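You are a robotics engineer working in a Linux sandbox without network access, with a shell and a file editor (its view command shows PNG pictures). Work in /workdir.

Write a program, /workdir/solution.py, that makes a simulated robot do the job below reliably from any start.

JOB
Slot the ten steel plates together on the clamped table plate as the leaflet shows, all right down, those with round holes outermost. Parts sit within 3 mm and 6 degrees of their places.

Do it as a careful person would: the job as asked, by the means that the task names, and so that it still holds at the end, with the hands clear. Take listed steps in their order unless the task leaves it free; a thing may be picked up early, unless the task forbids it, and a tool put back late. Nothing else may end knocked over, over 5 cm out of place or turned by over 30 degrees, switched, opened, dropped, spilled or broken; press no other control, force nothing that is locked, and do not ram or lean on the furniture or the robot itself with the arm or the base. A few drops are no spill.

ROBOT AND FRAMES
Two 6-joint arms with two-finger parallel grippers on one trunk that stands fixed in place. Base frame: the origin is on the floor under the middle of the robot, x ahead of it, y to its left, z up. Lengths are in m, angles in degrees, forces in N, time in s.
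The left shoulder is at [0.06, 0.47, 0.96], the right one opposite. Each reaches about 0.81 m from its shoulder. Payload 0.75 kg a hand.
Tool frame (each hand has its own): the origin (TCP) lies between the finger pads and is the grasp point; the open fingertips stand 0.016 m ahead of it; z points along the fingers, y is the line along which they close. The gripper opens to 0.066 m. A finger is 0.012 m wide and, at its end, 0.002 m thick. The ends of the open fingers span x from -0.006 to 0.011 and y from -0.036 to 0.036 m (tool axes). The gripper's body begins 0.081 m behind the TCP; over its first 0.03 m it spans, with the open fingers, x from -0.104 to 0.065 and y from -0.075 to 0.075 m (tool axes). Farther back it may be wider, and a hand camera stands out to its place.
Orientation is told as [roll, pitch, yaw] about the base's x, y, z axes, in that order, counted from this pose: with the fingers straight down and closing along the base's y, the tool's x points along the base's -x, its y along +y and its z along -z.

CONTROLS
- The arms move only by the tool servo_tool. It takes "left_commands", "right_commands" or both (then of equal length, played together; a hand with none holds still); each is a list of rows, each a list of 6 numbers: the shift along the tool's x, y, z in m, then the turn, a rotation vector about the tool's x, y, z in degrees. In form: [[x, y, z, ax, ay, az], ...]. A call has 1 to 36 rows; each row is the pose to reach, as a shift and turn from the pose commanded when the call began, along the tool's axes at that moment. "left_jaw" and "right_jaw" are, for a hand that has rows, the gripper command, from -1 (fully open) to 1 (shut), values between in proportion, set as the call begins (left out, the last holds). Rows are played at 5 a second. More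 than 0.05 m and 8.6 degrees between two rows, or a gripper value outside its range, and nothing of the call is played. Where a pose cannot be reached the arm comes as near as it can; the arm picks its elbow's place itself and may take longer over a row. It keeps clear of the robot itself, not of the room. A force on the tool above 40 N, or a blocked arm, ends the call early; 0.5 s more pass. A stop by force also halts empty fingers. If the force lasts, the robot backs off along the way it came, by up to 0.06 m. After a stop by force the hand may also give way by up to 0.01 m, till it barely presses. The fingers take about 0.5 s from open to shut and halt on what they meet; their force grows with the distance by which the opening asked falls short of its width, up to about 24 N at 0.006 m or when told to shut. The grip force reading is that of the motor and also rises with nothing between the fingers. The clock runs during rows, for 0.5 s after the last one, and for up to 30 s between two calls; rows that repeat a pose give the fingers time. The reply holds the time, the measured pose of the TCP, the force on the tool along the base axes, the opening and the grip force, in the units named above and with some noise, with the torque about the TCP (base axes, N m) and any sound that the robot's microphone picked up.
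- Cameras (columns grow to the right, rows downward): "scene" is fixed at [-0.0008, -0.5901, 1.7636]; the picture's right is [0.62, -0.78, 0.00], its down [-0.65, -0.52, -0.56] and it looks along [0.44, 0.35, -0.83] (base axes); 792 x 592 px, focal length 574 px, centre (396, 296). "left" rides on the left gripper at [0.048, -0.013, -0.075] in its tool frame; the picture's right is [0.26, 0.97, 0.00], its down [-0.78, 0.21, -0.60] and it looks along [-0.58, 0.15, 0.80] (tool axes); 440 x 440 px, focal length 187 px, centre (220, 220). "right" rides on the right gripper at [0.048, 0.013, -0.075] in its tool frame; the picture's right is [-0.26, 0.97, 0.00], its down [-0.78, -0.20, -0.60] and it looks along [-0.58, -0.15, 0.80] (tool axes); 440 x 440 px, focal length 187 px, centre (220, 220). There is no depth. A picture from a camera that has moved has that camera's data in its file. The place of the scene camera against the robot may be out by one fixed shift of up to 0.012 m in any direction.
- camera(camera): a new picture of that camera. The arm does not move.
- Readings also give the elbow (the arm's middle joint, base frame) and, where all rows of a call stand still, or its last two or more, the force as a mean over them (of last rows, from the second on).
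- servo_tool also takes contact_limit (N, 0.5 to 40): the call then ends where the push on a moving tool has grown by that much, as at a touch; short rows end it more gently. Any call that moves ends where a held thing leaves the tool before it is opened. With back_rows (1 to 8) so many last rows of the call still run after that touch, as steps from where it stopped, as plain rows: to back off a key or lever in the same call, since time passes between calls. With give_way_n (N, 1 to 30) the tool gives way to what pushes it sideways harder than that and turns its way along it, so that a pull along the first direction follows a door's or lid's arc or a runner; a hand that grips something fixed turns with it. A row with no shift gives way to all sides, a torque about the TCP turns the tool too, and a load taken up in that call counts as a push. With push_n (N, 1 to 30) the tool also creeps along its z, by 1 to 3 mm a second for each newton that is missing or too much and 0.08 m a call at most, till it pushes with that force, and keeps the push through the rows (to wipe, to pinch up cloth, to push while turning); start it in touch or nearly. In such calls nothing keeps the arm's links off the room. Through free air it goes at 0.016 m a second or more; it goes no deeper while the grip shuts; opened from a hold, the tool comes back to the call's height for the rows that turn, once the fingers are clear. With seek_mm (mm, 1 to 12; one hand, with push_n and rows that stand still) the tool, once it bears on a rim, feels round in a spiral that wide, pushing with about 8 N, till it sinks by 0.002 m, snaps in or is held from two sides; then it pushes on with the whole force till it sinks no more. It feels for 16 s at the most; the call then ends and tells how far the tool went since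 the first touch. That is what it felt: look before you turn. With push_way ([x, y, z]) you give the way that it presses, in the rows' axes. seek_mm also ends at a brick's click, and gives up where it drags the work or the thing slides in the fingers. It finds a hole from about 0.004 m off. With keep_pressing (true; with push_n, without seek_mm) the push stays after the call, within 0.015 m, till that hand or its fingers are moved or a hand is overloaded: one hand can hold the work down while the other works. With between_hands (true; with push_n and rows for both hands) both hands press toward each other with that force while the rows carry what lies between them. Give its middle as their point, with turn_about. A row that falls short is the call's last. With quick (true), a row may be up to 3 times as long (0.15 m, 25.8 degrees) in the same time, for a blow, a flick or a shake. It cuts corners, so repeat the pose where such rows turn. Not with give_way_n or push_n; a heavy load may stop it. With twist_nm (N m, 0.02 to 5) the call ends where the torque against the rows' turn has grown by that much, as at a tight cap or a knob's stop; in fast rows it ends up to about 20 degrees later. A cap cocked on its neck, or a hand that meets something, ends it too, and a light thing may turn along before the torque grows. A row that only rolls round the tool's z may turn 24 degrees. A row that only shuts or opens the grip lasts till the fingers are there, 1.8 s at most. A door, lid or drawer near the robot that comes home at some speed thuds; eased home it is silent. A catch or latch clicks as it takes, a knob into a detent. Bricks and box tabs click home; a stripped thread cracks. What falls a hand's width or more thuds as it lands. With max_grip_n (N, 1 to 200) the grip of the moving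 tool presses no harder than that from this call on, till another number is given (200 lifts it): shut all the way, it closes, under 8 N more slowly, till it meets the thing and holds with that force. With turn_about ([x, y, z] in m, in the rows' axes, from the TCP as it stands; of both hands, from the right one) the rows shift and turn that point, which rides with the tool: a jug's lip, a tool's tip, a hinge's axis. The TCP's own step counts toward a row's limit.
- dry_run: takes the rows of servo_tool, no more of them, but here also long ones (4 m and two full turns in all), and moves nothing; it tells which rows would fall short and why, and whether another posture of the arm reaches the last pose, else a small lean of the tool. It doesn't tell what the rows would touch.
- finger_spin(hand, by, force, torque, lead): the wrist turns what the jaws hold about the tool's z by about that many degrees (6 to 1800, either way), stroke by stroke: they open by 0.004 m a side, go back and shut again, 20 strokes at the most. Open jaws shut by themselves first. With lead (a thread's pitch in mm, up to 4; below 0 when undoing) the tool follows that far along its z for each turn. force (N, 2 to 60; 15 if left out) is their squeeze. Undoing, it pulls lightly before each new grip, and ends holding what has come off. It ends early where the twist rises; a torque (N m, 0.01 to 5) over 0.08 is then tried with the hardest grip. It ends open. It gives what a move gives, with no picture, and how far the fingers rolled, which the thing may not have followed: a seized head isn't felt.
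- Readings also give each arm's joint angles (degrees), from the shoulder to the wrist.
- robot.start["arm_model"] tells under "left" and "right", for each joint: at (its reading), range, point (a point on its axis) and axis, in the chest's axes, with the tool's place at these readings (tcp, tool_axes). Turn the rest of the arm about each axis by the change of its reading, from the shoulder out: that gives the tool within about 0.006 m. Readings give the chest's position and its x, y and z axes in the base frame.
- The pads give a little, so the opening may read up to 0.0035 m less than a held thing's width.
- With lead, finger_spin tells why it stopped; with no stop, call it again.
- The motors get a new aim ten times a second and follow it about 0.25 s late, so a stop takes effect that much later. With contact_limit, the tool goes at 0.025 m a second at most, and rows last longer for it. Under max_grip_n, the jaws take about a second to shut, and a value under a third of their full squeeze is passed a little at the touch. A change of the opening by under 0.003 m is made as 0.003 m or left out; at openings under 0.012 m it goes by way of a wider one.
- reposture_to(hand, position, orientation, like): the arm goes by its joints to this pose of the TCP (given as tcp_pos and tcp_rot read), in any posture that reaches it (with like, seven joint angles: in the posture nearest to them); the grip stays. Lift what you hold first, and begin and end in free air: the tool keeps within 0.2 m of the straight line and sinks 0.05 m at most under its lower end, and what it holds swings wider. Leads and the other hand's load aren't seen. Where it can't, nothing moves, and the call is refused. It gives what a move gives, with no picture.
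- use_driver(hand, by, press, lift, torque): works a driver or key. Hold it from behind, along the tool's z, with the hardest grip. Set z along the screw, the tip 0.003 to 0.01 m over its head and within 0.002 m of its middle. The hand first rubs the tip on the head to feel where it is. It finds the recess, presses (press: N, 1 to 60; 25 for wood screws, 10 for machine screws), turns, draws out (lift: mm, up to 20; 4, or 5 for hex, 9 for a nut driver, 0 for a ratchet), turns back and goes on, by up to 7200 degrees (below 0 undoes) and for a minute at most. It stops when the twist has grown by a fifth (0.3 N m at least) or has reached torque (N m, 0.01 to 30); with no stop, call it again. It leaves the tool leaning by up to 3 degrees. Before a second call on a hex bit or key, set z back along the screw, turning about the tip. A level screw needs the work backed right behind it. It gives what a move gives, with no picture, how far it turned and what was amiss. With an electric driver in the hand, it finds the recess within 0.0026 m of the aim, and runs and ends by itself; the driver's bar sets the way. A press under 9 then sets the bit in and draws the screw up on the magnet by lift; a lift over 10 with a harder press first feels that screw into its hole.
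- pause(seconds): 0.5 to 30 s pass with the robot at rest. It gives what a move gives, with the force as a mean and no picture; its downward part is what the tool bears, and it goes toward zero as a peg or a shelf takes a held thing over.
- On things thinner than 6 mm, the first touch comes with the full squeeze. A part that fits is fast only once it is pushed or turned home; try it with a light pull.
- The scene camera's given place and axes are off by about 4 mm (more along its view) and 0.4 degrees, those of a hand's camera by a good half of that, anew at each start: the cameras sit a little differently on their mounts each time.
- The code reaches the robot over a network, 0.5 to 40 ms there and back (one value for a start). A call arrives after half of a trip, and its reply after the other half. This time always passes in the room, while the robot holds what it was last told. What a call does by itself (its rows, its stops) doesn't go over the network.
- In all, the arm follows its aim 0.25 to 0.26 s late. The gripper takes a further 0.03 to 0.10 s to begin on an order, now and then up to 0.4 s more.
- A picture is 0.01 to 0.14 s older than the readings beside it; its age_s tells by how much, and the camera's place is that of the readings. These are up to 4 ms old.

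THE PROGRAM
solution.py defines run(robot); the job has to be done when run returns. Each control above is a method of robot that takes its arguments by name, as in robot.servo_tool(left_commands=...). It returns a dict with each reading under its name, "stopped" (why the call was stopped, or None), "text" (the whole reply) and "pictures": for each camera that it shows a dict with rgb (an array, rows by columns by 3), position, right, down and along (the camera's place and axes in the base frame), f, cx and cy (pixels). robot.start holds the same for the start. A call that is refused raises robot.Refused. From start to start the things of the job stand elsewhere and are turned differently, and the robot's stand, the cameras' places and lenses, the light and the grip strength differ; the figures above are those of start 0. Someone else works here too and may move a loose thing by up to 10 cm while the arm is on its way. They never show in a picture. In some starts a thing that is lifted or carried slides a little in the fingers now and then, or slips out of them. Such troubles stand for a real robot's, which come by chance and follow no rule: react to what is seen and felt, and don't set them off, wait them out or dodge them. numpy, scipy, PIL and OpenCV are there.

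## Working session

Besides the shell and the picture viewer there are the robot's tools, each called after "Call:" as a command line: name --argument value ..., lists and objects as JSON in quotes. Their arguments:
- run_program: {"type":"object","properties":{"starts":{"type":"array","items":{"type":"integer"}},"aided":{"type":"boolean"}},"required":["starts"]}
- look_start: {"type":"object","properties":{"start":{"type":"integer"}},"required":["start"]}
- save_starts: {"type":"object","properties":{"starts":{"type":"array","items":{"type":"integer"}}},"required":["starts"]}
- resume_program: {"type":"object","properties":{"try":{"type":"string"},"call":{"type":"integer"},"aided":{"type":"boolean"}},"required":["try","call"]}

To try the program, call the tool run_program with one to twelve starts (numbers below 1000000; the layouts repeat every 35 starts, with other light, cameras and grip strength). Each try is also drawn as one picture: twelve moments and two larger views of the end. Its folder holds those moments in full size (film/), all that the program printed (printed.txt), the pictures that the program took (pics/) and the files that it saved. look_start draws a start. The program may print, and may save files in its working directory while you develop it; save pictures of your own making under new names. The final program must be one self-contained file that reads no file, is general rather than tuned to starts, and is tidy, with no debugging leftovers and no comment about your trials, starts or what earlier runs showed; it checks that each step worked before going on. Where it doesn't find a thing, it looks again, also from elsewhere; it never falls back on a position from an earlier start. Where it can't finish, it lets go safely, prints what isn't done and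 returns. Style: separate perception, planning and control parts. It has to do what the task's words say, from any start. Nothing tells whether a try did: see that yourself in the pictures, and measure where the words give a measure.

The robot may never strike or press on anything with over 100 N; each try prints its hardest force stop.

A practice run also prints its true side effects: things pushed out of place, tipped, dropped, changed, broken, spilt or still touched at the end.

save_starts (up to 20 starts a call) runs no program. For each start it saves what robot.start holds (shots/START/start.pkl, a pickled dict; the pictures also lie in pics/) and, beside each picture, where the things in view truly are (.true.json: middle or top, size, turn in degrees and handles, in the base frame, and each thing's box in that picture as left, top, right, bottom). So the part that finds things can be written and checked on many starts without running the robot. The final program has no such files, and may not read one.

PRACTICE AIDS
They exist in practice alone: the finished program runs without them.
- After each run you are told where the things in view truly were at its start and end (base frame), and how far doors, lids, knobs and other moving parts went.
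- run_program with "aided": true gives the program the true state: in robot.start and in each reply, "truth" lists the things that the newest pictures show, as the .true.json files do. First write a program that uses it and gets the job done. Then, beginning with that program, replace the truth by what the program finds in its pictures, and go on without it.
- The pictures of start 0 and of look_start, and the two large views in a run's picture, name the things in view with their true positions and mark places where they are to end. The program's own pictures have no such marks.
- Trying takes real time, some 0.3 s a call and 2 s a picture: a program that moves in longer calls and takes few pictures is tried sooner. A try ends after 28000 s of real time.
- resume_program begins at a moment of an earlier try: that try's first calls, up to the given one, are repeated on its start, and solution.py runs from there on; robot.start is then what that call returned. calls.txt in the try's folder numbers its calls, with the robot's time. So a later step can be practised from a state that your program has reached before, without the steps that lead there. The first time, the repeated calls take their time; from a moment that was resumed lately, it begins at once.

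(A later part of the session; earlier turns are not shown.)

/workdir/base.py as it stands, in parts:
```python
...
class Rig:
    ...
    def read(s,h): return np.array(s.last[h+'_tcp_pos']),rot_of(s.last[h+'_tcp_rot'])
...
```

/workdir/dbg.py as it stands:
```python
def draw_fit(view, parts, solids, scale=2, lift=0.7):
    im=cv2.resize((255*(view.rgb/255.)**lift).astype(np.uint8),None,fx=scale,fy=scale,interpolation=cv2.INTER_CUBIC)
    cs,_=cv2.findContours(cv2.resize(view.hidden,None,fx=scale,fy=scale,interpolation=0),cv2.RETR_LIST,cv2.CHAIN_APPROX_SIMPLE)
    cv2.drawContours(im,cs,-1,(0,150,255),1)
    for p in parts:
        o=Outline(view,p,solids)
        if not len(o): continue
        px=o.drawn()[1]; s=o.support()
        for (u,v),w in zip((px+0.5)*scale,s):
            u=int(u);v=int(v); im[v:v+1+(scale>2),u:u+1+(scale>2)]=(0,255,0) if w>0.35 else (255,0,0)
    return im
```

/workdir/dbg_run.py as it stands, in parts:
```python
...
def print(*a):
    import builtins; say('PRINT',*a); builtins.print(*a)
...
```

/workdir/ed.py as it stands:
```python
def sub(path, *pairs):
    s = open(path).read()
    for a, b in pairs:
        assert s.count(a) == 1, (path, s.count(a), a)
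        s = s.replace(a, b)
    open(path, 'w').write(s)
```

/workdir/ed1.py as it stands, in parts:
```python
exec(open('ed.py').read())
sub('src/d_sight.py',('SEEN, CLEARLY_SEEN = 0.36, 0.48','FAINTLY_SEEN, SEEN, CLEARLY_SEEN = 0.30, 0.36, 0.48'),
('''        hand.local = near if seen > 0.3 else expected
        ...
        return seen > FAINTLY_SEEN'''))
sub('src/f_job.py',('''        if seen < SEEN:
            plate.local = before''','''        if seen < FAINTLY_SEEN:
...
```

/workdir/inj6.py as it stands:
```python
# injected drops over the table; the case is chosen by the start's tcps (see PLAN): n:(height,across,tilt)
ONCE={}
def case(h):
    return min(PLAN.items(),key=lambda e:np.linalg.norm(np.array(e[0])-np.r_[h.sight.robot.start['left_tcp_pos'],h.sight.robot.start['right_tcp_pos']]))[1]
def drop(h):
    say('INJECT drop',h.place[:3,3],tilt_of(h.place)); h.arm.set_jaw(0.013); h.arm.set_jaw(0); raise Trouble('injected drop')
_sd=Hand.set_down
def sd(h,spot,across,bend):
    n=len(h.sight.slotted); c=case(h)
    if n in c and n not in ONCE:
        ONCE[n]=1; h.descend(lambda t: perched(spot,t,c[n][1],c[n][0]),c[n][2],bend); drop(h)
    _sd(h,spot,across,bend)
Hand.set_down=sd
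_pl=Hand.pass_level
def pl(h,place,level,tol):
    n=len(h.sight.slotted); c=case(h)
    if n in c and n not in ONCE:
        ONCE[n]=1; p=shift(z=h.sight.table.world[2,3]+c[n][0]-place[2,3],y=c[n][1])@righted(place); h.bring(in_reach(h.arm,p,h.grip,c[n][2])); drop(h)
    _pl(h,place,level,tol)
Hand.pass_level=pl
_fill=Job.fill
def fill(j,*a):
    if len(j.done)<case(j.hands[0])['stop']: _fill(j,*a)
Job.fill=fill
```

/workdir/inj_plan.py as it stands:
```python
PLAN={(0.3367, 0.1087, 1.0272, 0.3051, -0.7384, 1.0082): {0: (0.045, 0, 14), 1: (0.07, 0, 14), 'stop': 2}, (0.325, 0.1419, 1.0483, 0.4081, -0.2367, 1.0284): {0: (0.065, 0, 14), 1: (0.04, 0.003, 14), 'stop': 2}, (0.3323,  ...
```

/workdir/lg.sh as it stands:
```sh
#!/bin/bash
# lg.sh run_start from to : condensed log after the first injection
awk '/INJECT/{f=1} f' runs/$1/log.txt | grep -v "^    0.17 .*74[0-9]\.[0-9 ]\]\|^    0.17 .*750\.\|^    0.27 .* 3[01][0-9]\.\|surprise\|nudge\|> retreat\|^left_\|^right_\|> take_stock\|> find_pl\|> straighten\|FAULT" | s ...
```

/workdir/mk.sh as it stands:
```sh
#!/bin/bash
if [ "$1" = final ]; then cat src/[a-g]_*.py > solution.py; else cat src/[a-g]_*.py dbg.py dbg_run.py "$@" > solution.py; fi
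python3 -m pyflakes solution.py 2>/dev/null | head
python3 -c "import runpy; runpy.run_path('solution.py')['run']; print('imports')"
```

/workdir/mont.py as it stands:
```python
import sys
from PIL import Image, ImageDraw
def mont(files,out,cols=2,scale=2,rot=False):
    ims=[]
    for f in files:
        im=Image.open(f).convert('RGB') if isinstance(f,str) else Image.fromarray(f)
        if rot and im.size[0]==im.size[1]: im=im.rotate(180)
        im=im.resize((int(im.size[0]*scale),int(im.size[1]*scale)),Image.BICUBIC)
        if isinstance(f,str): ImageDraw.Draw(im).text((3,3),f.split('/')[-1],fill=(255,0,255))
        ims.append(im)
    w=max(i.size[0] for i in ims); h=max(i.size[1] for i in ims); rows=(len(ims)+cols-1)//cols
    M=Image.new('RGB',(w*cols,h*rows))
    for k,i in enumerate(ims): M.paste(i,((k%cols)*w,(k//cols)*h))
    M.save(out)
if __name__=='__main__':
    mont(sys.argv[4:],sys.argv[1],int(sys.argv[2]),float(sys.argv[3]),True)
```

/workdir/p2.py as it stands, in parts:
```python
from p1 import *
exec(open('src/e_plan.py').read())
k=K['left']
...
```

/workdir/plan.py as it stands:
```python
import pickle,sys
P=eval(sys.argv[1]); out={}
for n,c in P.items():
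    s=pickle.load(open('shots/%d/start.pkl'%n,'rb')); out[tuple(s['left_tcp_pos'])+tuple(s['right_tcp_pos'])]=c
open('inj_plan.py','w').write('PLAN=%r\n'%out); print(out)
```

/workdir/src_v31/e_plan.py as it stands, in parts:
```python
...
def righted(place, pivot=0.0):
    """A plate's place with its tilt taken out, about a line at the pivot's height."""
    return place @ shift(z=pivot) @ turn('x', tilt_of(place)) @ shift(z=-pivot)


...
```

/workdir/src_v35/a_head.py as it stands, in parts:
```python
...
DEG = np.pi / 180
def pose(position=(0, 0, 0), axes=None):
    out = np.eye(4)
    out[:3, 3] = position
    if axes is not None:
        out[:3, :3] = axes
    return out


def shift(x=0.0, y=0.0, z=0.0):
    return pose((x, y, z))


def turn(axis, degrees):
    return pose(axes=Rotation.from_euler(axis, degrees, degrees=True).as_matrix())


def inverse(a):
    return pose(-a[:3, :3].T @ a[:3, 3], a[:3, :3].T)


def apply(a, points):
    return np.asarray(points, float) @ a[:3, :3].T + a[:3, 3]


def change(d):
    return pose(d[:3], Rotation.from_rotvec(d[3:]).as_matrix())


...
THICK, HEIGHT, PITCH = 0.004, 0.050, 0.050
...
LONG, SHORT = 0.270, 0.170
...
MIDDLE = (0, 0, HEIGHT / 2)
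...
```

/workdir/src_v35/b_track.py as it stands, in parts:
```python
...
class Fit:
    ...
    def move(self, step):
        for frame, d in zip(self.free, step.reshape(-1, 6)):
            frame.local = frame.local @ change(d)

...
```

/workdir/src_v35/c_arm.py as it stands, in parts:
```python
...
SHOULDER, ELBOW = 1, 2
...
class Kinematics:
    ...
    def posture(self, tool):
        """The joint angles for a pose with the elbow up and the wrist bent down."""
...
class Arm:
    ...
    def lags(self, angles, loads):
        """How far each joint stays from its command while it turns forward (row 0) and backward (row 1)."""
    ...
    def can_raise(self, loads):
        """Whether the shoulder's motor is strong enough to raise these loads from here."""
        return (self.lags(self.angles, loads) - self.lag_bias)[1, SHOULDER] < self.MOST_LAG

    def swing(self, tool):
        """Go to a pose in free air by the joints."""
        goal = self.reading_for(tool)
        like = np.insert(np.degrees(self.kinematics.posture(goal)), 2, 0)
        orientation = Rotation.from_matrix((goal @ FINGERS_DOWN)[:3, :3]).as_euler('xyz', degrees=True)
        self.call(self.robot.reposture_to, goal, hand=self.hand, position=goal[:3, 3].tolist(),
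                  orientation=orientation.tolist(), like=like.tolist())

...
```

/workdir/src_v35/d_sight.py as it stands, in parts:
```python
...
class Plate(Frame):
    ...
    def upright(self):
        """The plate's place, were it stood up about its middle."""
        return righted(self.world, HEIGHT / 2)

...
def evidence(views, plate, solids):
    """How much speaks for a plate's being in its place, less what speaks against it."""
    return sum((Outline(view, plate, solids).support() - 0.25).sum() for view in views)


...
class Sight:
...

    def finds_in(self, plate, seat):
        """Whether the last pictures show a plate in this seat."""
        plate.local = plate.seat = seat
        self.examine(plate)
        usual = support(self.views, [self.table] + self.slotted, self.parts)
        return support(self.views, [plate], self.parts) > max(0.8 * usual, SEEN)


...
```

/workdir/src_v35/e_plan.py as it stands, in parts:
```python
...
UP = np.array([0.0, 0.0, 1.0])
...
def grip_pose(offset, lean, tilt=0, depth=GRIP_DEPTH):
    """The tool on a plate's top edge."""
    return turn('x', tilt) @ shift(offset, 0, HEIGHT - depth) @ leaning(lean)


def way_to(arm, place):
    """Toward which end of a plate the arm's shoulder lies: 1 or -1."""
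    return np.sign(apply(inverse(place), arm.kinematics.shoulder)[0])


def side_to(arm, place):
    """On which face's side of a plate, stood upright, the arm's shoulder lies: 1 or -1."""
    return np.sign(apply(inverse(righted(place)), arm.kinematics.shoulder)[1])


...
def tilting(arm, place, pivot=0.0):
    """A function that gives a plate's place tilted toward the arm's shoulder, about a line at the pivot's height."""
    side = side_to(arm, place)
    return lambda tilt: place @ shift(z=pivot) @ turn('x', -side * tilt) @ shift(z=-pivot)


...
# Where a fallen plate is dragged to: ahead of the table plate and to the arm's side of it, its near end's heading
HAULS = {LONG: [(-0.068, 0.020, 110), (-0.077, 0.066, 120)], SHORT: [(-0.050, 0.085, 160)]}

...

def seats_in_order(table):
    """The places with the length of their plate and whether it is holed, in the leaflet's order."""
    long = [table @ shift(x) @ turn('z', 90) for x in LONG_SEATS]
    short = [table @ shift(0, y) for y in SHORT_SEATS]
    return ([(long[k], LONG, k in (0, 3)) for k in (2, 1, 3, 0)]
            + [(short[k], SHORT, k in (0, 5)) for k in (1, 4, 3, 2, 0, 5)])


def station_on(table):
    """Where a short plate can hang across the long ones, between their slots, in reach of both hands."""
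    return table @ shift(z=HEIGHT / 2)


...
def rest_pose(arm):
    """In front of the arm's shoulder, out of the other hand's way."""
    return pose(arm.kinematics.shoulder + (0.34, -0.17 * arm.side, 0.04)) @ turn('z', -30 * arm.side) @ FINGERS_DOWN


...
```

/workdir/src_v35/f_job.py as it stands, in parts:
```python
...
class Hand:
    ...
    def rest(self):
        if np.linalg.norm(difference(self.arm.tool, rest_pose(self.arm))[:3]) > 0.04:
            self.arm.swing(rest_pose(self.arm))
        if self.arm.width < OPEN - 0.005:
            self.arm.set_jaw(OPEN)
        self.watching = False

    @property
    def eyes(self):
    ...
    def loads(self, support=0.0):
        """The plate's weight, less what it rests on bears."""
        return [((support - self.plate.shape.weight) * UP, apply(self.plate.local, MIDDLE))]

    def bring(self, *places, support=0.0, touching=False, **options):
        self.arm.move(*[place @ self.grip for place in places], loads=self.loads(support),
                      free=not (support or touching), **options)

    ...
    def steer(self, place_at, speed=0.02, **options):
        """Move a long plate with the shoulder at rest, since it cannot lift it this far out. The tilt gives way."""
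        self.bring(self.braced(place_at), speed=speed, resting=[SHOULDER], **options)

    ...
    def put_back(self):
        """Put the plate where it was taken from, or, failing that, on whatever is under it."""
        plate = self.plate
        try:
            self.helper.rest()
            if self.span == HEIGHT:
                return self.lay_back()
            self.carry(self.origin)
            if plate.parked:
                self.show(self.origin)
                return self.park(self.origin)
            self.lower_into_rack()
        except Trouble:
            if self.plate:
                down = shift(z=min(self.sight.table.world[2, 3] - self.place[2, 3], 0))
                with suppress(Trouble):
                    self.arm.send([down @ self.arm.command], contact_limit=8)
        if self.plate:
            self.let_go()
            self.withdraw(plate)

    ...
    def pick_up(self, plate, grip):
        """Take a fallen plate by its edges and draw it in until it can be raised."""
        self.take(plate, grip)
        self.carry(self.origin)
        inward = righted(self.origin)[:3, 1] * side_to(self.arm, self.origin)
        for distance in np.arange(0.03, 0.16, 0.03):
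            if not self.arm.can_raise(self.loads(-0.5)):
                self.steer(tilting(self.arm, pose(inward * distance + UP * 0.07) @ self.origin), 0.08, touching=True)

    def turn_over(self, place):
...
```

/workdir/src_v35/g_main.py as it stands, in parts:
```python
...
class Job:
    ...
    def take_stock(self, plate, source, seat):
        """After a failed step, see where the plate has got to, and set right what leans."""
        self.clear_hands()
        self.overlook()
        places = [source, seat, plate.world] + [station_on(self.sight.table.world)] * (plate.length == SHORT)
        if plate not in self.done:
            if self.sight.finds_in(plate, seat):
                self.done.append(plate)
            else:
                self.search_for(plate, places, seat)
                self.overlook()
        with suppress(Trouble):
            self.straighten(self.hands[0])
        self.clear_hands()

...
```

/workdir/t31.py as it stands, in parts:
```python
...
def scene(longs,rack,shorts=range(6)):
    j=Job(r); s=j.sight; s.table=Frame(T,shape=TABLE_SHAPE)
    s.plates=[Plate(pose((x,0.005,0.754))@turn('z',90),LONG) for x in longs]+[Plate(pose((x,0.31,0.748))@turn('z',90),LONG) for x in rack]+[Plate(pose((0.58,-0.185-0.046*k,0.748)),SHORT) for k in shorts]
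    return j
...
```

```bash
cd /workdir && ./lg.sh 039_start8 1 75; grep -n STOPPED runs/039_start8/log.txt | cut -c1-400
```

```text
INJECT drop [0.6  0.   0.78] 15.21447722885668
PRINT Looking again, since injected drop
> let_go c43
   go l [-0.1  0.5 -1.8 -0.   0.3  0.2] q [ 36.  61.  30.  20.  58. 110.] F [-1.8, 1.6, -5.4] w 0.013
SURVEY False table [ -0.1  -2.5 -11.9   0.    0.   -0.2]
    0.17 False  [ 576.8 -413.3  753.6] yaw -0.4 holes 0.11 [0.   0.   0.   0.   0.54 0.29 0.4 ]
SURVEY True table [ -0.1  -2.5 -11.9   0.    0.   -0.2]
    0.27 False  [595.3   0.6 756.5] yaw 89.2 holes 0.00 [0.55 0.65 0.51 0.   0.44 0.2  0.  ]
    0.17 False  [ 577.1 -413.1  753.8] yaw 179.7 holes 0.11 [0.   0.   0.   0.   0.53 0.29 0.42]
=== plate [ 0.6  -0.    0.74] to [0.6  0.   0.74] call 78
> haul c78
> reach_for c78
   go r [ 0.2  0.6  1.6 -0.1  0.1 -0.1] q [ 31.  64.  34.  15.  74. 116.] F [4.1, 2.2, 3.4] w 0.066
      plate moved [-0.3  0.8  0.  -0.2 -0.   0.3] sup [0.72] ERR [0.2 0.3 1.1] yaw 0.1 tilt 90.5/90
   go r [-1.3 -1.1 -3.2 -0.3  0.3  0.1] q [ 30.  65.  37.  16.  71. 114.] F [1.2, 1.0, 2.4] w 0.066
      plate moved [-0.  -0.8  0.2  0.   0.1  0.3] sup [0.68] ERR [0.1 0.2 0.3] yaw 0.3 tilt 90.5/90
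   go r [ 0.6 -0.9  1.2  0.   0.1 -0. ] q [ 30.  67.  35.  15.  70. 113.] F [-11.5, -7.9, 2.4] w 0.066
> close_on c84
#26 c86 GLANCE [-0.5 -0.8 -0.6  0.2 -0.2 -0.4] sup 0.45
   go r [ 0.3  2.  -0.2 -0.  -0.3  0.3] q [ 38.  35.  90.   3.  46. 152.] F [7.9, 8.1, -7.1] w 0.0496
   go r [-0.9  1.6  0.7  0.1 -0.   0.2] q [ 37.  35.  95.   9.  36. 147.] F [1.3, 2.7, 1.3] w 0.0496
> let_go c88
> withdraw c89
   go r [-0.4 -1.1 -2.6 -0.2  0.1 -0.3] q [ 37.  31.  95.   7.  41. 148.] F [-0.4, -0.7, -5.9] w 0.0625
      plate moved [-1.4 -1.8  1.1 -0.1  0.6 -0.5] sup [0.67 0.63] ERR [-0.8 -0.   0.3] yaw -0.2 tilt 90.6/90
> pick_up c96
> reach_for c96
   go r [-0.1 -0.9 -1.5 -0.1 -0.1  0.1] q [ 43.  60.  40.   2.  71. 158.] F [-11.2, -11.7, 1.1] w 0.0655
      plate moved [-0.4  0.4 -0.5 -0.1  0.  -0.2] sup [0.65] ERR [-0.2  0.1  0.8] yaw -0.2 tilt 90.5/90
   go r [-2.3 -1.5 -2.4 -0.4  0.6  0.1] q [ 42.  62.  41.   2.  70. 158.] F [-12.8, -10.6, 2.8] w 0.0655
      plate moved [ 0.1 -0.8  0.3 -0.   0.1  0.3] sup [0.61] ERR [-0.6  0.1  0. ] yaw -0.1 tilt 90.4/90
   go r [ 0.7 -0.3  1.8 -0.1  0.2 -0.1] q [ 42.  64.  40.   2.  68. 158.] F [-13.7, -12.3, 5.0] w 0.0655
> close_on c102
#30 c104 GLANCE [-0.2  0.2 -1.2  0.2 -0.3  0.2] sup 0.62
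> carry c104
   go r [ 1.2 -0.3 -0.6  0.1  0.1  0.1] q [ 41.  65.  32.   6.  77. 156.] F [5.9, 6.0, -8.2] w 0.0496
   go r [-0.2 -0.4 -6.  -0.2  0.6 -0.1] q [ 40.  66.  24.   8.  85. 157.] F [2.3, 1.9, -9.7] w 0.0496
   go r [ 1.3  0.9  0.4  0.1 -0.5  0.2] q [ 40.  66.  22.   9.  86. 157.] F [8.8, 8.8, -6.8] w 0.0496
   go r [-0.6 -0.5  0.6 -0.2  0.3 -0.1] q [ 40.  66.  21.  10.  88. 157.] F [-12.8, -10.4, -5.0] w 0.0496
   go r [ 0.5  0.6  1.9  0.3 -0.4  0.3] q [ 40.  66.  22.  17.  89. 158.] F [4.9, 4.0, -2.3] w 0.0496
   go r [ 0.1  0.4  2.7  0.2 -0.3  0.3] q [ 41.  65.  24.  24.  91. 160.] F [5.9, 3.3, -2.1] w 0.0496
   go r [-0.5  0.4  2.   0.1 -0.2  0.3] q [ 41.  65.  26.  31.  91. 161.] F [-4.3, -3.7, -3.5] w 0.0496
   go r [-1.  -1.2  0.3 -0.9  1.3  1.1] q [ 43.  65.  28.  34.  92. 163.] F [-12.8, -13.2, -4.8] w 0.0496
   go r [-0.9 -0.4 -0.1 -2.1  2.7  2.5] q [ 45.  65.  29.  34.  92. 165.] F [-3.1, -2.4, -3.4] w 0.0496
> offer c113
#31 c114 GLANCE [-0.3 -0.3 -0.2 -0.5 -0.1  0.1] sup 0.70
> turn_over c114
   STOPPED call 115 time_s: 303.6
PRINT Once more, since the right arm was stopped: stopped in row 4 (right hand): the force on the tool passed its limit at 40 N (the readings are from
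> offer c115
#32 c116 GLANCE [ 0.1  0.1  0.   0.1 -0.  -0.1] sup 0.68
> turn_over c116
   STOPPED call 117 time_s: 305.4
PRINT Once more, since the right arm was stopped: stopped in row 5 (right hand): the force on the tool passed its limit at 40 N (the readings are from
> offer c117
#33 c118 GLANCE [ 0.  -0.   0.1  0.  -0.   0. ] sup 0.66
> turn_over c118
   go r [-2.3  1.3 -6.  -0.1  0.4 -0.1] q [ 22.  53.  24.  32. 125. 157.] F [-17.8, -6.0, -8.4] w 0.0496
   go r [ 1.   1.3 -8.7 -0.5  0.6 -0.8] q [ 64.  55.  56. -96.  76.  18.] F [-8.5, -16.7, -1.0] w 0.0496
   go r [ 0.9 -1.4 -5.4 -0.5  0.2 -0.7] q [ 64.  62.  56. -99.  76.  26.] F [0.1, 0.8, -0.8] w 0.0496
      plate moved [-3.8 -2.2 -4.9  0.8 -0.8  1.7] sup [0.79] ERR [-0.5  0.2  0.6] yaw -0.1 tilt 1.1/1
   go r [ 0.4 -1.1 -4.9 -0.4  0.6 -0.6] q [ 64.  64.  52. -98.  78.  23.] F [-7.8, -15.9, 0.8] w 0.0496
      plate moved [ 0.8 -0.1 -0.3 -0.1 -0.1  0.1] sup [0.77] ERR [-0.6  0.5 -0.3] yaw -0.5 tilt 0.6/1
   go r [ 1.3  0.1 -1.6 -0.1  0.1 -0.5] q [ 64.  64.  51. -98.  78.  23.] F [0.7, 4.6, -7.9] w 0.0496
      plate moved [ 0.3  0.3  0.  -0.   0.1 -0.1] sup [0.77] ERR [-1.   0.4  0.4] yaw -0.5 tilt 0.2/0
> reach_for c130
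   go l [ 0.  -0.4 -1.7  0.2 -0.1  0. ] q [ 37.  48.  37.  23.  77. 120.] F [-17.3, 12.1, -4.7] w 0.0199
      plate moved [ 0.6  0.1  0.  -0.1  0.2  0. ] sup [0.71] ERR [-1.2  1.1  0.4] yaw -0.5 tilt 0.3/0
   go l [-0.4 -0.2 -0.2  0.2  0.1 -0.1] q [ 37.  48.  40.  25.  74. 118.] F [4.3, -3.2, 4.9] w 0.0199
      plate moved [ 0.2 -0.   0.2  0.   0.1  0. ] sup [0.67] ERR [-1.1  1.3  0.6] yaw -0.5 tilt 0.4/0
   go l [-0.2  0.   0.8  0.3  0.  -0. ] q [ 37.  48.  44.  25.  71. 117.] F [18.0, -14.3, 1.0] w 0.0199
> close_on c136
> take_over c137
   go l [-0.2  0.3  1.7 -0.6 -0.3  0.1] q [ 37.  48.  44.  26.  71. 116.] F [20.9, -14.6, -2.5] w 0.0037
   go r [ 1.1  0.3  3.6  0.4 -0.5 -0.2] q [ 64.  63.  51. -98.  79.  23.] F [3.4, 6.8, -2.4] w 0.0657
128:   STOPPED call 115 time_s: 303.6
144:   STOPPED call 117 time_s: 305.4
```

```bash
cd /workdir && cat > t33.py <<'E'
import pickle,numpy as np,glob,sys
def load(d):
    calls=[]
    for f in sorted(glob.glob(d+'/replay*.pkl')):
        s,c=pickle.load(open(f,'rb')); calls+=c
    return s,calls
if __name__=='__main__':
    s,calls=load(sys.argv[1])
    for k in range(int(sys.argv[2]),min(int(sys.argv[3]),len(calls))):
        n,kw,r=calls[k]
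        if n!='camera': print(k,n,[x for x in kw if x!='like'][:2],r.get('left_tcp_pos'),r.get('left_joint angles'),r.get('right_tcp_pos'),r.get('right_joint angles'))
E
python3 t33.py runs/039_start2 218 234; python3 t33.py runs/039_start8 112 132; python3 mont.py v/a.png 2 0.7 runs/039_start2/f060_left.jpg runs/039_start2/film/11_*.png
```

```text
219 servo_tool ['right_commands'] [0.3964, 0.3014, 0.9928] [27.0, 5.7, 0.0, 95.9, -0.8, 80.3, -3.9] [0.4794, -0.2081, 1.0027] [21.0, 40.4, 0.0, 45.8, 30.0, 108.9, 149.7]
220 servo_tool ['right_commands'] [0.3964, 0.3014, 0.9928] [27.0, 5.7, 0.0, 95.9, -0.8, 80.3, -3.9] [0.4758, -0.2607, 0.9919] [51.6, 23.0, 0.0, 112.0, -96.0, 80.4, 60.9]
221 servo_tool ['right_commands'] [0.3964, 0.3014, 0.9928] [27.0, 5.7, 0.0, 95.9, -0.8, 80.3, -3.9] [0.4594, -0.2205, 0.996] [54.9, 20.9, 0.0, 119.2, -109.4, 76.9, 50.8]
222 servo_tool ['right_commands'] [0.3964, 0.3015, 0.9928] [27.0, 5.7, 0.0, 95.9, -0.8, 80.3, -3.9] [0.502, 0.0002, 0.9888] [64.3, 56.6, 0.0, 51.6, -96.3, 77.7, 17.4]
223 servo_tool ['right_commands'] [0.3964, 0.3014, 0.9928] [27.0, 5.7, 0.0, 95.9, -0.8, 80.3, -3.9] [0.5013, 0.0013, 0.919] [64.4, 64.4, 0.0, 50.3, -97.8, 78.7, 23.8]
224 reposture_to ['hand', 'position'] [0.4166, 0.0712, 1.0473] [55.3, 13.8, 0.0, 82.5, -24.6, 53.2, 38.9] [0.5014, 0.0014, 0.919] [64.4, 64.4, 0.0, 50.3, -97.8, 78.7, 23.8]
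226 servo_tool ['right_commands'] [0.4174, 0.0689, 1.0486] [55.4, 13.8, 0.0, 82.4, -24.7, 52.5, 39.0] [0.4944, 0.0112, 0.924] [65.3, 64.2, 0.0, 50.2, -99.0, 78.3, 24.7]
228 servo_tool ['right_commands'] [0.4174, 0.0689, 1.0487] [55.4, 13.8, 0.0, 82.4, -24.7, 52.5, 39.0] [0.4932, 0.0125, 0.9307] [65.4, 63.3, 0.0, 51.0, -99.4, 78.1, 25.8]
230 servo_tool ['right_commands', 'contact_limit'] [0.4174, 0.0689, 1.0486] [55.4, 13.8, 0.0, 82.4, -24.7, 52.5, 39.0] [0.4932, 0.0128, 0.9297] [65.4, 63.5, 0.0, 50.9, -99.8, 78.0, 28.1]
231 servo_tool ['right_commands', 'right_jaw'] [0.4174, 0.0689, 1.0486] [55.4, 13.8, 0.0, 82.4, -24.7, 52.5, 39.0] [0.4933, 0.0143, 0.9325] [65.4, 63.5, 0.0, 51.0, -100.8, 78.1, 28.8]
232 servo_tool ['right_commands', 'right_jaw'] [0.4174, 0.0689, 1.0486] [55.4, 13.8, 0.0, 82.4, -24.7, 52.5, 39.0] [0.4922, 0.0135, 0.9569] [65.4, 60.2, 0.0, 52.8, -100.6, 77.7, 26.4]
112 servo_tool ['right_commands'] [0.4036, 0.2984, 0.9951] [28.1, 7.2, 0.0, 93.5, -3.0, 81.5, -6.3] [0.3851, 0.0209, 0.8511] [45.5, 64.9, 0.0, 28.6, 34.3, 92.4, 164.8]
114 servo_tool ['right_commands'] [0.4036, 0.2984, 0.9952] [28.1, 7.2, 0.0, 93.5, -3.0, 81.5, -6.3] [0.3871, -0.0013, 0.8339] [43.9, 63.5, 0.0, 34.8, 33.7, 92.1, 162.0]
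116 servo_tool ['right_commands'] [0.4036, 0.2984, 0.9952] [28.1, 7.2, 0.0, 93.5, -3.0, 81.5, -6.3] [0.3914, -0.0336, 0.8162] [41.4, 62.1, 0.0, 41.5, 32.9, 92.3, 158.9]
118 servo_tool ['right_commands'] [0.4036, 0.2984, 0.9952] [28.1, 7.2, 0.0, 93.5, -3.0, 81.5, -6.3] [0.4787, -0.2079, 0.9989] [21.9, 53.0, 0.0, 24.2, 32.0, 125.2, 156.6]
119 servo_tool ['right_commands'] [0.4036, 0.2984, 0.9952] [28.1, 7.2, 0.0, 93.5, -3.0, 81.5, -6.3] [0.4898, -0.2783, 0.9946] [48.9, 24.6, 0.0, 106.7, -90.8, 82.2, 66.0]
120 servo_tool ['right_commands'] [0.4036, 0.2984, 0.9952] [28.1, 7.2, 0.0, 93.5, -3.0, 81.5, -6.3] [0.4634, -0.226, 0.9962] [53.4, 19.5, 0.0, 121.0, -111.8, 74.6, 50.3]
121 servo_tool ['right_commands'] [0.4036, 0.2984, 0.9952] [28.1, 7.2, 0.0, 93.5, -3.0, 81.5, -6.3] [0.5043, -0.0034, 0.9792] [63.7, 55.1, 0.0, 55.7, -96.5, 75.6, 18.4]
122 servo_tool ['right_commands'] [0.4036, 0.2984, 0.9952] [28.1, 7.2, 0.0, 93.5, -3.0, 81.5, -6.3] [0.5042, -0.0061, 0.9125] [63.6, 62.0, 0.0, 55.9, -98.7, 76.6, 25.8]
123 reposture_to ['hand', 'position'] [0.449, 0.0711, 1.0368] [48.3, 18.7, 0.0, 75.0, -8.9, 54.8, 11.0] [0.5043, -0.0063, 0.9124] [63.6, 62.0, 0.0, 55.9, -98.7, 76.6, 25.8]
125 servo_tool ['right_commands'] [0.4499, 0.0703, 1.0378] [48.3, 18.8, 0.0, 74.8, -9.0, 54.6, 11.1] [0.5009, -0.0012, 0.9179] [64.3, 63.6, 0.0, 51.8, -97.8, 78.4, 22.6]
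127 servo_tool ['right_commands'] [0.4499, 0.0703, 1.0378] [48.3, 18.8, 0.0, 74.8, -9.0, 54.6, 11.1] [0.5014, -0.0001, 0.9214] [64.3, 63.6, 0.0, 51.3, -98.0, 78.5, 22.5]
129 reposture_to ['hand', 'position'] [0.4053, 0.2973, 0.9953] [28.4, 7.4, 0.0, 93.2, -3.5, 81.4, -5.4] [0.5014, 0.0, 0.9214] [64.3, 63.6, 0.0, 51.3, -98.0, 78.5, 22.5]
130 reposture_to ['hand', 'position'] [0.514, 0.0365, 1.0338] [38.6, 41.5, 0.0, 37.1, 16.8, 74.8, 119.0] [0.5014, -0.0001, 0.9214] [64.3, 63.6, 0.0, 51.3, -98.0, 78.5, 22.5]
131 servo_tool ['left_commands', 'left_jaw'] [0.5122, 0.0331, 0.9715] [37.0, 48.0, 0.0, 36.5, 23.2, 76.7, 119.6] [0.5014, 0.0, 0.9214] [64.3, 63.6, 0.0, 51.3, -98.0, 78.5, 22.5]
```

View /workdir/v/a.png

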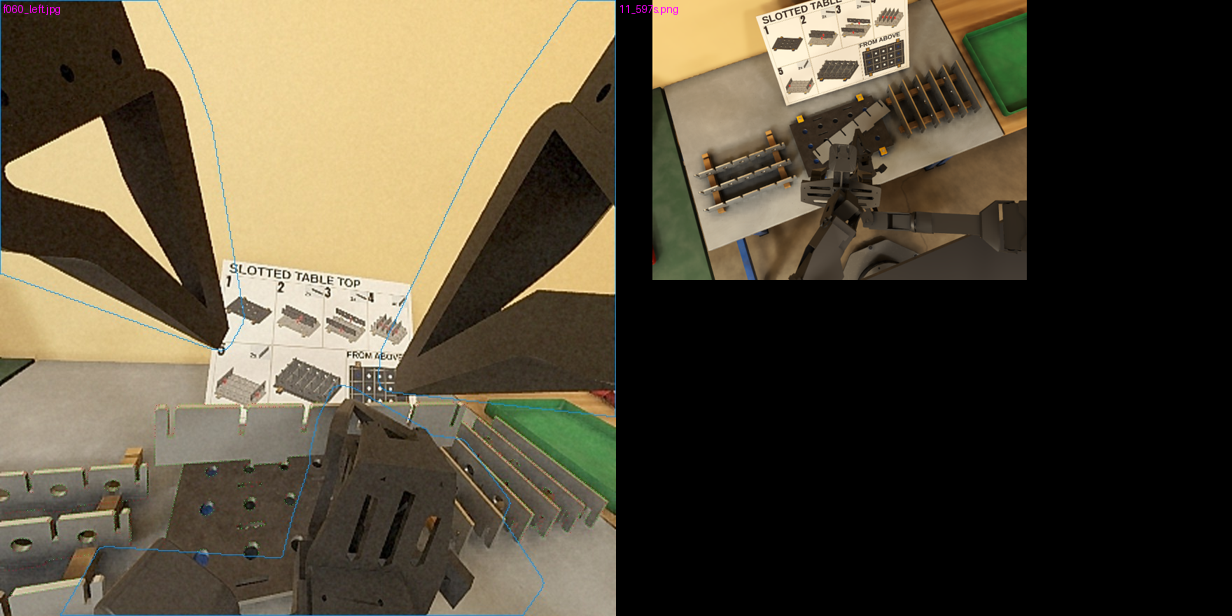

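```bash
cd /workdir && cat > e.py <<'E'
exec(open('ed.py').read())
sub('src/f_job.py',
("""        inward = righted(self.origin)[:3, 1] * side_to(self.arm, self.origin)
        for distance in np.arange(0.03, 0.16, 0.03):
            if not self.arm.can_raise(self.loads(-0.5)):
                self.steer(tilting(self.arm, pose(inward * distance + UP * 0.07) @ self.origin), 0.08, touching=True)
""","""        for place in [drawn_in(self.arm, self.place, degrees) for degrees in range(0, 41, 10)]:
            if not self.arm.can_raise(self.loads(-0.5)):
                self.bring(place, resting=[SHOULDER], touching=True)
"""),
("""            self.arm.swing(rest_pose(self.arm))
        if self.arm.width""","""            try:
                self.arm.swing(rest_pose(self.arm))
            except Trouble:
                self.arm.move(shift(y=0.03 * self.arm.side, z=0.04) @ self.arm.tool)
                self.arm.swing(rest_pose(self.arm))
        if self.arm.width"""),
("contact_limit=8","contact_limit=18"))
sub('src/e_plan.py',
("""def seats_in_order(table):""",'''def drawn_in(arm, place, degrees):
    """A lying plate's place in the hand, swung about the wrist: broadside to the shoulder, then so far toward it."""
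    wrist = apply(arm.tool, arm.kinematics.wrist)
    along, across, _ = apply(inverse(righted(place)), arm.kinematics.shoulder)
    spun = turn('z', -np.arctan(along / across) / DEG) @ pose(-wrist) @ place
    return change(np.r_[wrist, spun[:3, 0] * np.sign(across) * degrees * DEG]) @ spun


def seats_in_order(table):'''),
("(-0.077, 0.066, 120)","(-0.081, 0.074, 120)"))
sub('src/d_sight.py',
("""    def finds_in(self, plate, seat):""",'''    def hanging_place(self, station):
        """Where along the long plates the last pictures speak most for a short one that hangs as at this station."""
        plates = [Plate(station @ shift(y=y), SHORT) for y in np.arange(-LONG / 2, LONG / 2, 0.002)]
        return max(plates, key=lambda plate: evidence(self.views, plate, self.slotted + [plate])).world

    def finds_in(self, plate, seat):'''))
sub('src/g_main.py',
("""        places = [source, seat, plate.world] + [station_on(self.sight.table.world)] * (plate.length == SHORT)
""","""        places, station = [source, seat, plate.world], station_on(self.sight.table.world)
        if plate.length == SHORT:
            places += [station, self.sight.hanging_place(station)]
"""))
E
python3 e.py; cat > t34.py <<'E'
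exec(open('t31.py').read().split("def test")[0])
j=scene([0.605],[0.554,0.606])
for h in j.hands:
    a=h.arm
    for mid,yaw in (((0.499,0.005+a.side*0.074,0.762),a.side*120),((0.636,0.31,0.762),90)):
        if a.side<0 and yaw==90: continue
        p=Plate(pose(mid)@turn('z',yaw)@turn('x',90)@shift(z=-HEIGHT/2),LONG)
        g=grip_pose(0,way_to(a,p.upright)*12,depth=0.019); t=shift(z=0.07)@p.upright@g; local=inverse(p.upright@g)@p.world
        type(a).tool=t
        for d in range(0,41,10):
            pl=drawn_in(a,t@local,d); tt=pl@inverse(local); ang=a.kinematics.posture(tt)
            print(a.hand,d,np.degrees(ang).round(),np.degrees(a.lags(ang,[(-(p.shape.weight+.5)*UP,apply(local,MIDDLE))])[1,1]).round(2),apply(pl,MIDDLE),apply(pl,p.shape.points)[:,2].min().round(3),apply(pl,p.corners)[:,:2].ravel())
E
python3 t34.py
```

```text
left 0 [40. 47. 59. 12. 74. 83.] 3.76 [0.449 0.085 0.832] 0.83 [0.337 0.005 0.525 0.199]
left 10 [40. 47. 59. 11. 84. 85.] 3.64 [0.424 0.109 0.835] 0.829 [0.313 0.029 0.5   0.224]
left 20 [40. 47. 59. 11. 94. 87.] 3.52 [0.4   0.133 0.844] 0.834 [0.289 0.052 0.477 0.246]
left 30 [ 40.  47.  59.  10. 104.  89.] 3.41 [0.377 0.155 0.859] 0.845 [0.268 0.073 0.455 0.267]
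left 40 [ 40.  47.  59.  11. 114.  91.] 3.31 [0.356 0.175 0.879] 0.861 [0.249 0.091 0.436 0.285]
left 0 [12. 60. 35. 12. 86. 84.] 4.03 [0.624 0.312 0.832] 0.83 [0.563 0.189 0.638 0.448]
left 10 [12. 60. 35. 11. 96. 87.] 3.9 [0.591 0.321 0.835] 0.829 [0.53  0.199 0.605 0.458]
left 20 [ 12.  60.  35.  11. 106.  89.] 3.78 [0.558 0.331 0.844] 0.834 [0.498 0.208 0.573 0.467]
left 30 [ 12.  60.  35.  11. 115.  91.] 3.67 [0.528 0.34  0.859] 0.845 [0.469 0.216 0.545 0.475]
left 40 [ 12.  60.  35.  11. 125.  93.] 3.57 [0.5   0.348 0.879] 0.861 [0.444 0.223 0.519 0.483]
right 0 [41. 49. 56. 12. 75. 88.] 3.82 [ 0.451 -0.073  0.832] 0.83 [ 0.383  0.046  0.558 -0.16 ]
right 10 [41. 49. 56. 12. 85. 90.] 3.7 [ 0.425 -0.096  0.835] 0.828 [ 0.356  0.023  0.531 -0.183]
right 20 [41. 49. 56. 12. 95. 92.] 3.58 [ 0.399 -0.118  0.844] 0.832 [ 0.33   0.001  0.504 -0.206]
right 30 [ 41.  49.  56.  13. 104.  94.] 3.47 [ 0.374 -0.138  0.859] 0.842 [ 0.304 -0.021  0.478 -0.227]
right 40 [ 41.  49.  56.  14. 114.  96.] 3.36 [ 0.352 -0.157  0.879] 0.858 [ 0.28  -0.041  0.454 -0.248]
```

```bash
cd /workdir && python3 plan.py "{1:{0:(0.045,0,14),1:(0.07,0,14),'stop':2},2:{0:(0.065,0,14),1:(0.04,0.003,14),'stop':2},4:{1:(0.075,0,14),3:(0.06,0,14),'stop':4},8:{0:(0.02,0.006,14),1:(0.02,0.006,14),'stop':2},10:{1:(0.03,0.004,14),2:(0.02,0.0,14),'stop':3},12:{4:(0.085,0.03,10),5:(0.085,0,12),'stop':6}}" && ./mk.sh inj_plan.py inj6.py
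```

```text
{(0.3367, 0.1087, 1.0272, 0.3051, -0.7384, 1.0082): {0: (0.045, 0, 14), 1: (0.07, 0, 14), 'stop': 2}, (0.325, 0.1419, 1.0483, 0.4081, -0.2367, 1.0284): {0: (0.065, 0, 14), 1: (0.04, 0.003, 14), 'stop': 2}, (0.3323, 0.1236, 1.0526, 0.3721, -0.1912, 1.0167): {1: (0.075, 0, 14), 3: (0.06, 0, 14), 'stop': 4}, (0.3364, 0.1119, 1.0516, 0.3185, -0.1556, 1.0328): {0: (0.02, 0.006, 14), 1: (0.02, 0.006, 14), 'stop': 2}, (0.3403, 0.0981, 1.0326, 0.3046, -0.7378, 1.0024): {1: (0.03, 0.004, 14), 2: (0.02, 0.0, 14), 'stop': 3}, (0.2821, 0.0683, 1.0645, 0.3706, -0.1942, 1.027): {4: (0.085, 0.03, 10), 5: (0.085, 0, 12), 'stop': 6}}
imports
```

Call:
run_program --starts '[1,2,4,8,10,12]' --aided true

```text
start 1: the program ran to its end; ended at 1061 s after 493 calls; force stops 0; side effects: none; picture: runs/040_start1/film.png
truly, at the start (base frame, m): long holed plate middle [0.606, 0.31, 0.77], turned -90.0 degrees; long plain rib middle [0.502, 0.31, 0.77], turned -90.0 degrees; long plain rib middle [0.658, 0.31, 0.77], turned -90.0 degrees; long holed plate middle [0.554, 0.31, 0.77], turned -90.0 degrees; short holed plate middle [0.58, -0.277, 0.773], turned 0.0 degrees; short plain rib middle [0.58, -0.185, 0.773], turned 0.0 degrees; short plain rib middle [0.58, -0.231, 0.773], turned 0.0 degrees; short plain rib middle [0.58, -0.323, 0.773], turned 0.0 degrees; short plain rib middle [0.58, -0.415, 0.773], turned 0.0 degrees; short holed plate middle [0.58, -0.369, 0.773], turned 0.0 degrees; green tray middle [0.6, -0.625, 0.757], turned -90.0 degrees
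truly, at the end (base frame, m): long holed plate middle [0.606, 0.31, 0.77], turned -90.0 degrees; long plain rib middle [0.555, 0.005, 0.776], turned 90.0 degrees; long plain rib middle [0.605, 0.005, 0.776], turned 90.0 degrees; long holed plate middle [0.554, 0.31, 0.77], turned -90.0 degrees; short holed plate middle [0.58, -0.277, 0.773], turned 0.0 degrees; short plain rib middle [0.58, -0.185, 0.773], turned 0.0 degrees; short plain rib middle [0.58, -0.231, 0.773], turned 0.0 degrees; short plain rib middle [0.58, -0.323, 0.773], turned 0.0 degrees; short plain rib middle [0.58, -0.415, 0.773], turned 0.0 degrees; short holed plate middle [0.58, -0.369, 0.773], turned 0.0 degrees
Looking again, since injected drop
Looking again, since a fallen plate is hemmed in or out of reach
Looking again, since injected drop
Once more, since the right arm does not reach that far
Once more, since the right arm does not reach that far
Looking again, since the right arm does not reach that far
Not done: 8 plates are not slotted in, and 0 are not right down.

start 2: the program ran to its end; ended at 973 s after 394 calls; force stops 0; side effects: none; picture: runs/040_start2/film.png
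truly, at the start (base frame, m): long holed plate middle [0.606, 0.31, 0.77], turned -90.0 degrees; long plain rib middle [0.502, 0.31, 0.77], turned -90.0 degrees; long plain rib middle [0.658, 0.31, 0.77], turned -90.0 degrees; long holed plate middle [0.554, 0.31, 0.77], turned -90.0 degrees; short holed plate middle [0.58, -0.277, 0.773], turned 0.0 degrees; short plain rib middle [0.58, -0.185, 0.773], turned 0.0 degrees; short plain rib middle [0.58, -0.231, 0.773], turned 0.0 degrees; short plain rib middle [0.58, -0.323, 0.773], turned 0.0 degrees; short plain rib middle [0.58, -0.415, 0.773], turned 0.0 degrees; short holed plate middle [0.58, -0.369, 0.773], turned 0.0 degrees
truly, at the end (base frame, m): long holed plate middle [0.606, 0.31, 0.77], turned -90.0 degrees; long plain rib middle [0.454, -0.073, 0.746], turned -96.0 degrees; long plain rib middle [0.605, 0.005, 0.776], turned 90.0 degrees; long holed plate middle [0.554, 0.31, 0.77], turned -90.0 degrees; short holed plate middle [0.58, -0.277, 0.773], turned 0.0 degrees; short plain rib middle [0.58, -0.185, 0.773], turned 0.0 degrees; short plain rib middle [0.58, -0.231, 0.773], turned 0.0 degrees; short plain rib middle [0.58, -0.323, 0.773], turned 0.0 degrees; short plain rib middle [0.58, -0.415, 0.773], turned 0.0 degrees; short holed plate middle [0.58, -0.369, 0.773], turned 0.0 degrees
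Looking again, since injected drop
Looking again, since the left arm was stopped: stopped in row 5 (left hand): the held thing left the tool; the commanded pose is now the measured one
Looking again, since injected drop
Looking again, since the right arm was stopped: stopped in row 29 (right hand): the held thing left the tool; the commanded pose is now the measured one
Looking again, since the right arm was stopped: stopped in row 8 (right hand): the held thing left the tool; the commanded pose is now the measured one
Once more, since the right arm does not reach that far
Once more, since the right arm does not reach that far
Giving up, since the right arm does not reach that far
Not done: 9 plates are not slotted in, and 0 are not right down.

start 4: the program ran to its end; ended at 768 s after 260 calls; force stops 0; side effects: none; picture: runs/040_start4/film.png
truly, at the start (base frame, m): long holed plate middle [0.606, 0.31, 0.77], turned -90.0 degrees; long plain rib middle [0.502, 0.31, 0.77], turned -90.0 degrees; long plain rib middle [0.658, 0.31, 0.77], turned -90.0 degrees; long holed plate middle [0.554, 0.31, 0.77], turned -90.0 degrees; short holed plate middle [0.58, -0.277, 0.773], turned 0.0 degrees; short plain rib middle [0.58, -0.185, 0.773], turned 0.0 degrees; short plain rib middle [0.58, -0.231, 0.773], turned 0.0 degrees; short plain rib middle [0.58, -0.323, 0.773], turned 0.0 degrees; short plain rib middle [0.58, -0.415, 0.773], turned 0.0 degrees; short holed plate middle [0.58, -0.369, 0.773], turned 0.0 degrees
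truly, at the end (base frame, m): long holed plate middle [0.606, 0.31, 0.77], turned -90.0 degrees; long plain rib middle [0.477, 0.051, 0.754], turned -50.0 degrees; long plain rib middle [0.605, 0.006, 0.776], turned -90.0 degrees; long holed plate middle [0.554, 0.31, 0.77], turned -90.0 degrees; short holed plate middle [0.58, -0.277, 0.773], turned 0.0 degrees; short plain rib middle [0.58, -0.185, 0.773], turned 0.0 degrees; short plain rib middle [0.58, -0.231, 0.773], turned 0.0 degrees; short plain rib middle [0.58, -0.323, 0.773], turned 0.0 degrees; short plain rib middle [0.58, -0.415, 0.773], turned 0.0 degrees; short holed plate middle [0.58, -0.369, 0.773], turned 0.0 degrees
Looking again, since injected drop
Looking again, since the left arm was stopped: stopped in row 6 (left hand): the held thing left the tool; the commanded pose is now the measured one
Once more, since the left arm does not reach that far
Once more, since the left arm does not reach that far
Looking again, since the left arm does not reach that far
Giving up, since the left hand did not get hold of the plate
Not done: 9 plates are not slotted in, and 0 are not right down.

start 8: the program ran to its end; ended at 609 s after 227 calls; force stops 0; side effects: none; picture: runs/040_start8/film.png
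truly, at the start (base frame, m): long holed plate middle [0.606, 0.31, 0.77], turned -90.0 degrees; long plain rib middle [0.502, 0.31, 0.77], turned -90.0 degrees; long plain rib middle [0.658, 0.31, 0.77], turned -90.0 degrees; long holed plate middle [0.554, 0.31, 0.77], turned -90.0 degrees; short holed plate middle [0.58, -0.277, 0.773], turned 0.0 degrees; short plain rib middle [0.58, -0.185, 0.773], turned 0.0 degrees; short plain rib middle [0.58, -0.231, 0.773], turned 0.0 degrees; short plain rib middle [0.58, -0.323, 0.773], turned 0.0 degrees; short plain rib middle [0.58, -0.415, 0.773], turned 0.0 degrees; short holed plate middle [0.58, -0.369, 0.773], turned 0.0 degrees
truly, at the end (base frame, m): long holed plate middle [0.606, 0.31, 0.77], turned -90.0 degrees; long plain rib middle [0.502, 0.31, 0.77], turned -90.0 degrees; long plain rib middle [0.497, -0.066, 0.762], turned -121.0 degrees; long holed plate middle [0.554, 0.31, 0.77], turned -90.0 degrees; short holed plate middle [0.58, -0.277, 0.773], turned 0.0 degrees; short plain rib middle [0.58, -0.185, 0.773], turned 0.0 degrees; short plain rib middle [0.58, -0.231, 0.773], turned 0.0 degrees; short plain rib middle [0.58, -0.323, 0.773], turned 0.0 degrees; short plain rib middle [0.58, -0.415, 0.773], turned 0.0 degrees; short holed plate middle [0.58, -0.369, 0.773], turned 0.0 degrees
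Looking again, since injected drop
Once more, since the right arm does not reach that far
Once more, since the right arm does not reach that far
Looking again, since the right arm does not reach that far
Once more, since the right arm does not reach that far
Once more, since the right arm does not reach that far
Looking again, since the right arm does not reach that far
Once more, since the right arm does not reach that far
Once more, since the right arm does not reach that far
Giving up, since the right arm does not reach that far
Not done: 10 plates are not slotted in, and 0 are not right down.

start 10: the program ran to its end; ended at 1316 s after 589 calls; force stops 2, the hardest at 40 N; side effects: none; picture: runs/040_start10/film.png
truly, at the start (base frame, m): long holed plate middle [0.606, 0.31, 0.77], turned -90.0 degrees; long plain rib middle [0.502, 0.31, 0.77], turned -90.0 degrees; long plain rib middle [0.658, 0.31, 0.77], turned -90.0 degrees; long holed plate middle [0.554, 0.31, 0.77], turned -90.0 degrees; short holed plate middle [0.58, -0.277, 0.773], turned 0.0 degrees; short plain rib middle [0.58, -0.185, 0.773], turned 0.0 degrees; short plain rib middle [0.58, -0.231, 0.773], turned 0.0 degrees; short plain rib middle [0.58, -0.323, 0.773], turned 0.0 degrees; short plain rib middle [0.58, -0.415, 0.773], turned 0.0 degrees; short holed plate middle [0.58, -0.369, 0.773], turned 0.0 degrees; green tray middle [0.6, -0.625, 0.757], turned -90.0 degrees
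truly, at the end (base frame, m): long holed plate middle [0.656, 0.129, 0.763], turned -57.0 degrees; long plain rib middle [0.555, 0.005, 0.776], turned 90.0 degrees; long plain rib middle [0.605, 0.005, 0.776], turned -90.0 degrees; long holed plate middle [0.552, 0.302, 0.77], turned -90.0 degrees; short holed plate middle [0.58, -0.277, 0.773], turned 0.0 degrees; short plain rib middle [0.58, -0.185, 0.773], turned 0.0 degrees; short plain rib middle [0.58, -0.231, 0.773], turned 0.0 degrees; short plain rib middle [0.58, -0.323, 0.773], turned 0.0 degrees; short plain rib middle [0.58, -0.415, 0.773], turned 0.0 degrees; short holed plate middle [0.58, -0.369, 0.773], turned 0.0 degrees
Looking again, since injected drop
Once more, since the left arm does not reach that far
Once more, since the left arm does not reach that far
Looking again, since the left arm does not reach that far
Once more, since the left arm does not reach that far
Once more, since the left arm does not reach that far
Looking again, since the left arm does not reach that far
Looking again, since injected drop
Looking again, since the left arm was stopped: stopped in row 20 (left hand): the arm was blocked; the commanded pose is now the measured one
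Looking again, since the left arm was stopped: stopped in row 15 (left hand): the force on the tool passed its limit at 40 N (the readings are from after the stop); the commanded pose is now the measured one
Giving up, since the left arm was stopped: stopped in row 16 (left hand): the force on the tool passed its limit at 40 N (the readings are from after the stop); the commanded pose is now the measured one
Not done: 8 plates are not slotted in, and 0 are not right down.

start 12: the program ran to its end; ended at 781 s after 415 calls; force stops 0; side effects: none; picture: runs/040_start12/film.png
truly, at the start (base frame, m): long holed plate middle [0.606, 0.31, 0.77], turned -90.0 degrees; long plain rib middle [0.502, 0.31, 0.77], turned -90.0 degrees; long plain rib middle [0.658, 0.31, 0.77], turned -90.0 degrees; long holed plate middle [0.554, 0.31, 0.77], turned -90.0 degrees; short holed plate middle [0.58, -0.277, 0.773], turned 0.0 degrees; short plain rib middle [0.58, -0.185, 0.773], turned 0.0 degrees; short plain rib middle [0.58, -0.231, 0.773], turned 0.0 degrees; short plain rib middle [0.58, -0.323, 0.773], turned 0.0 degrees; short plain rib middle [0.58, -0.415, 0.773], turned 0.0 degrees; short holed plate middle [0.58, -0.369, 0.773], turned 0.0 degrees
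truly, at the end (base frame, m): long holed plate middle [0.655, 0.006, 0.776], turned -90.0 degrees; long plain rib middle [0.555, 0.006, 0.776], turned -90.0 degrees; long plain rib middle [0.605, 0.006, 0.776], turned -90.0 degrees; long holed plate middle [0.505, 0.006, 0.776], turned -90.0 degrees; short holed plate middle [0.58, -0.277, 0.773], turned 0.0 degrees; short plain rib middle [0.58, -0.185, 0.773], turned 0.0 degrees; short plain rib middle [0.58, -0.231, 0.773], turned 0.0 degrees; short plain rib middle [0.58, 0.08, 0.779], turned 0.0 degrees; short plain rib middle [0.58, -0.07, 0.779], turned 0.0 degrees; short holed plate middle [0.58, -0.369, 0.773], turned 0.0 degrees
Looking again, since injected drop
Looking again, since injected drop
Not done: 4 plates are not slotted in, and 0 are not right down.
```

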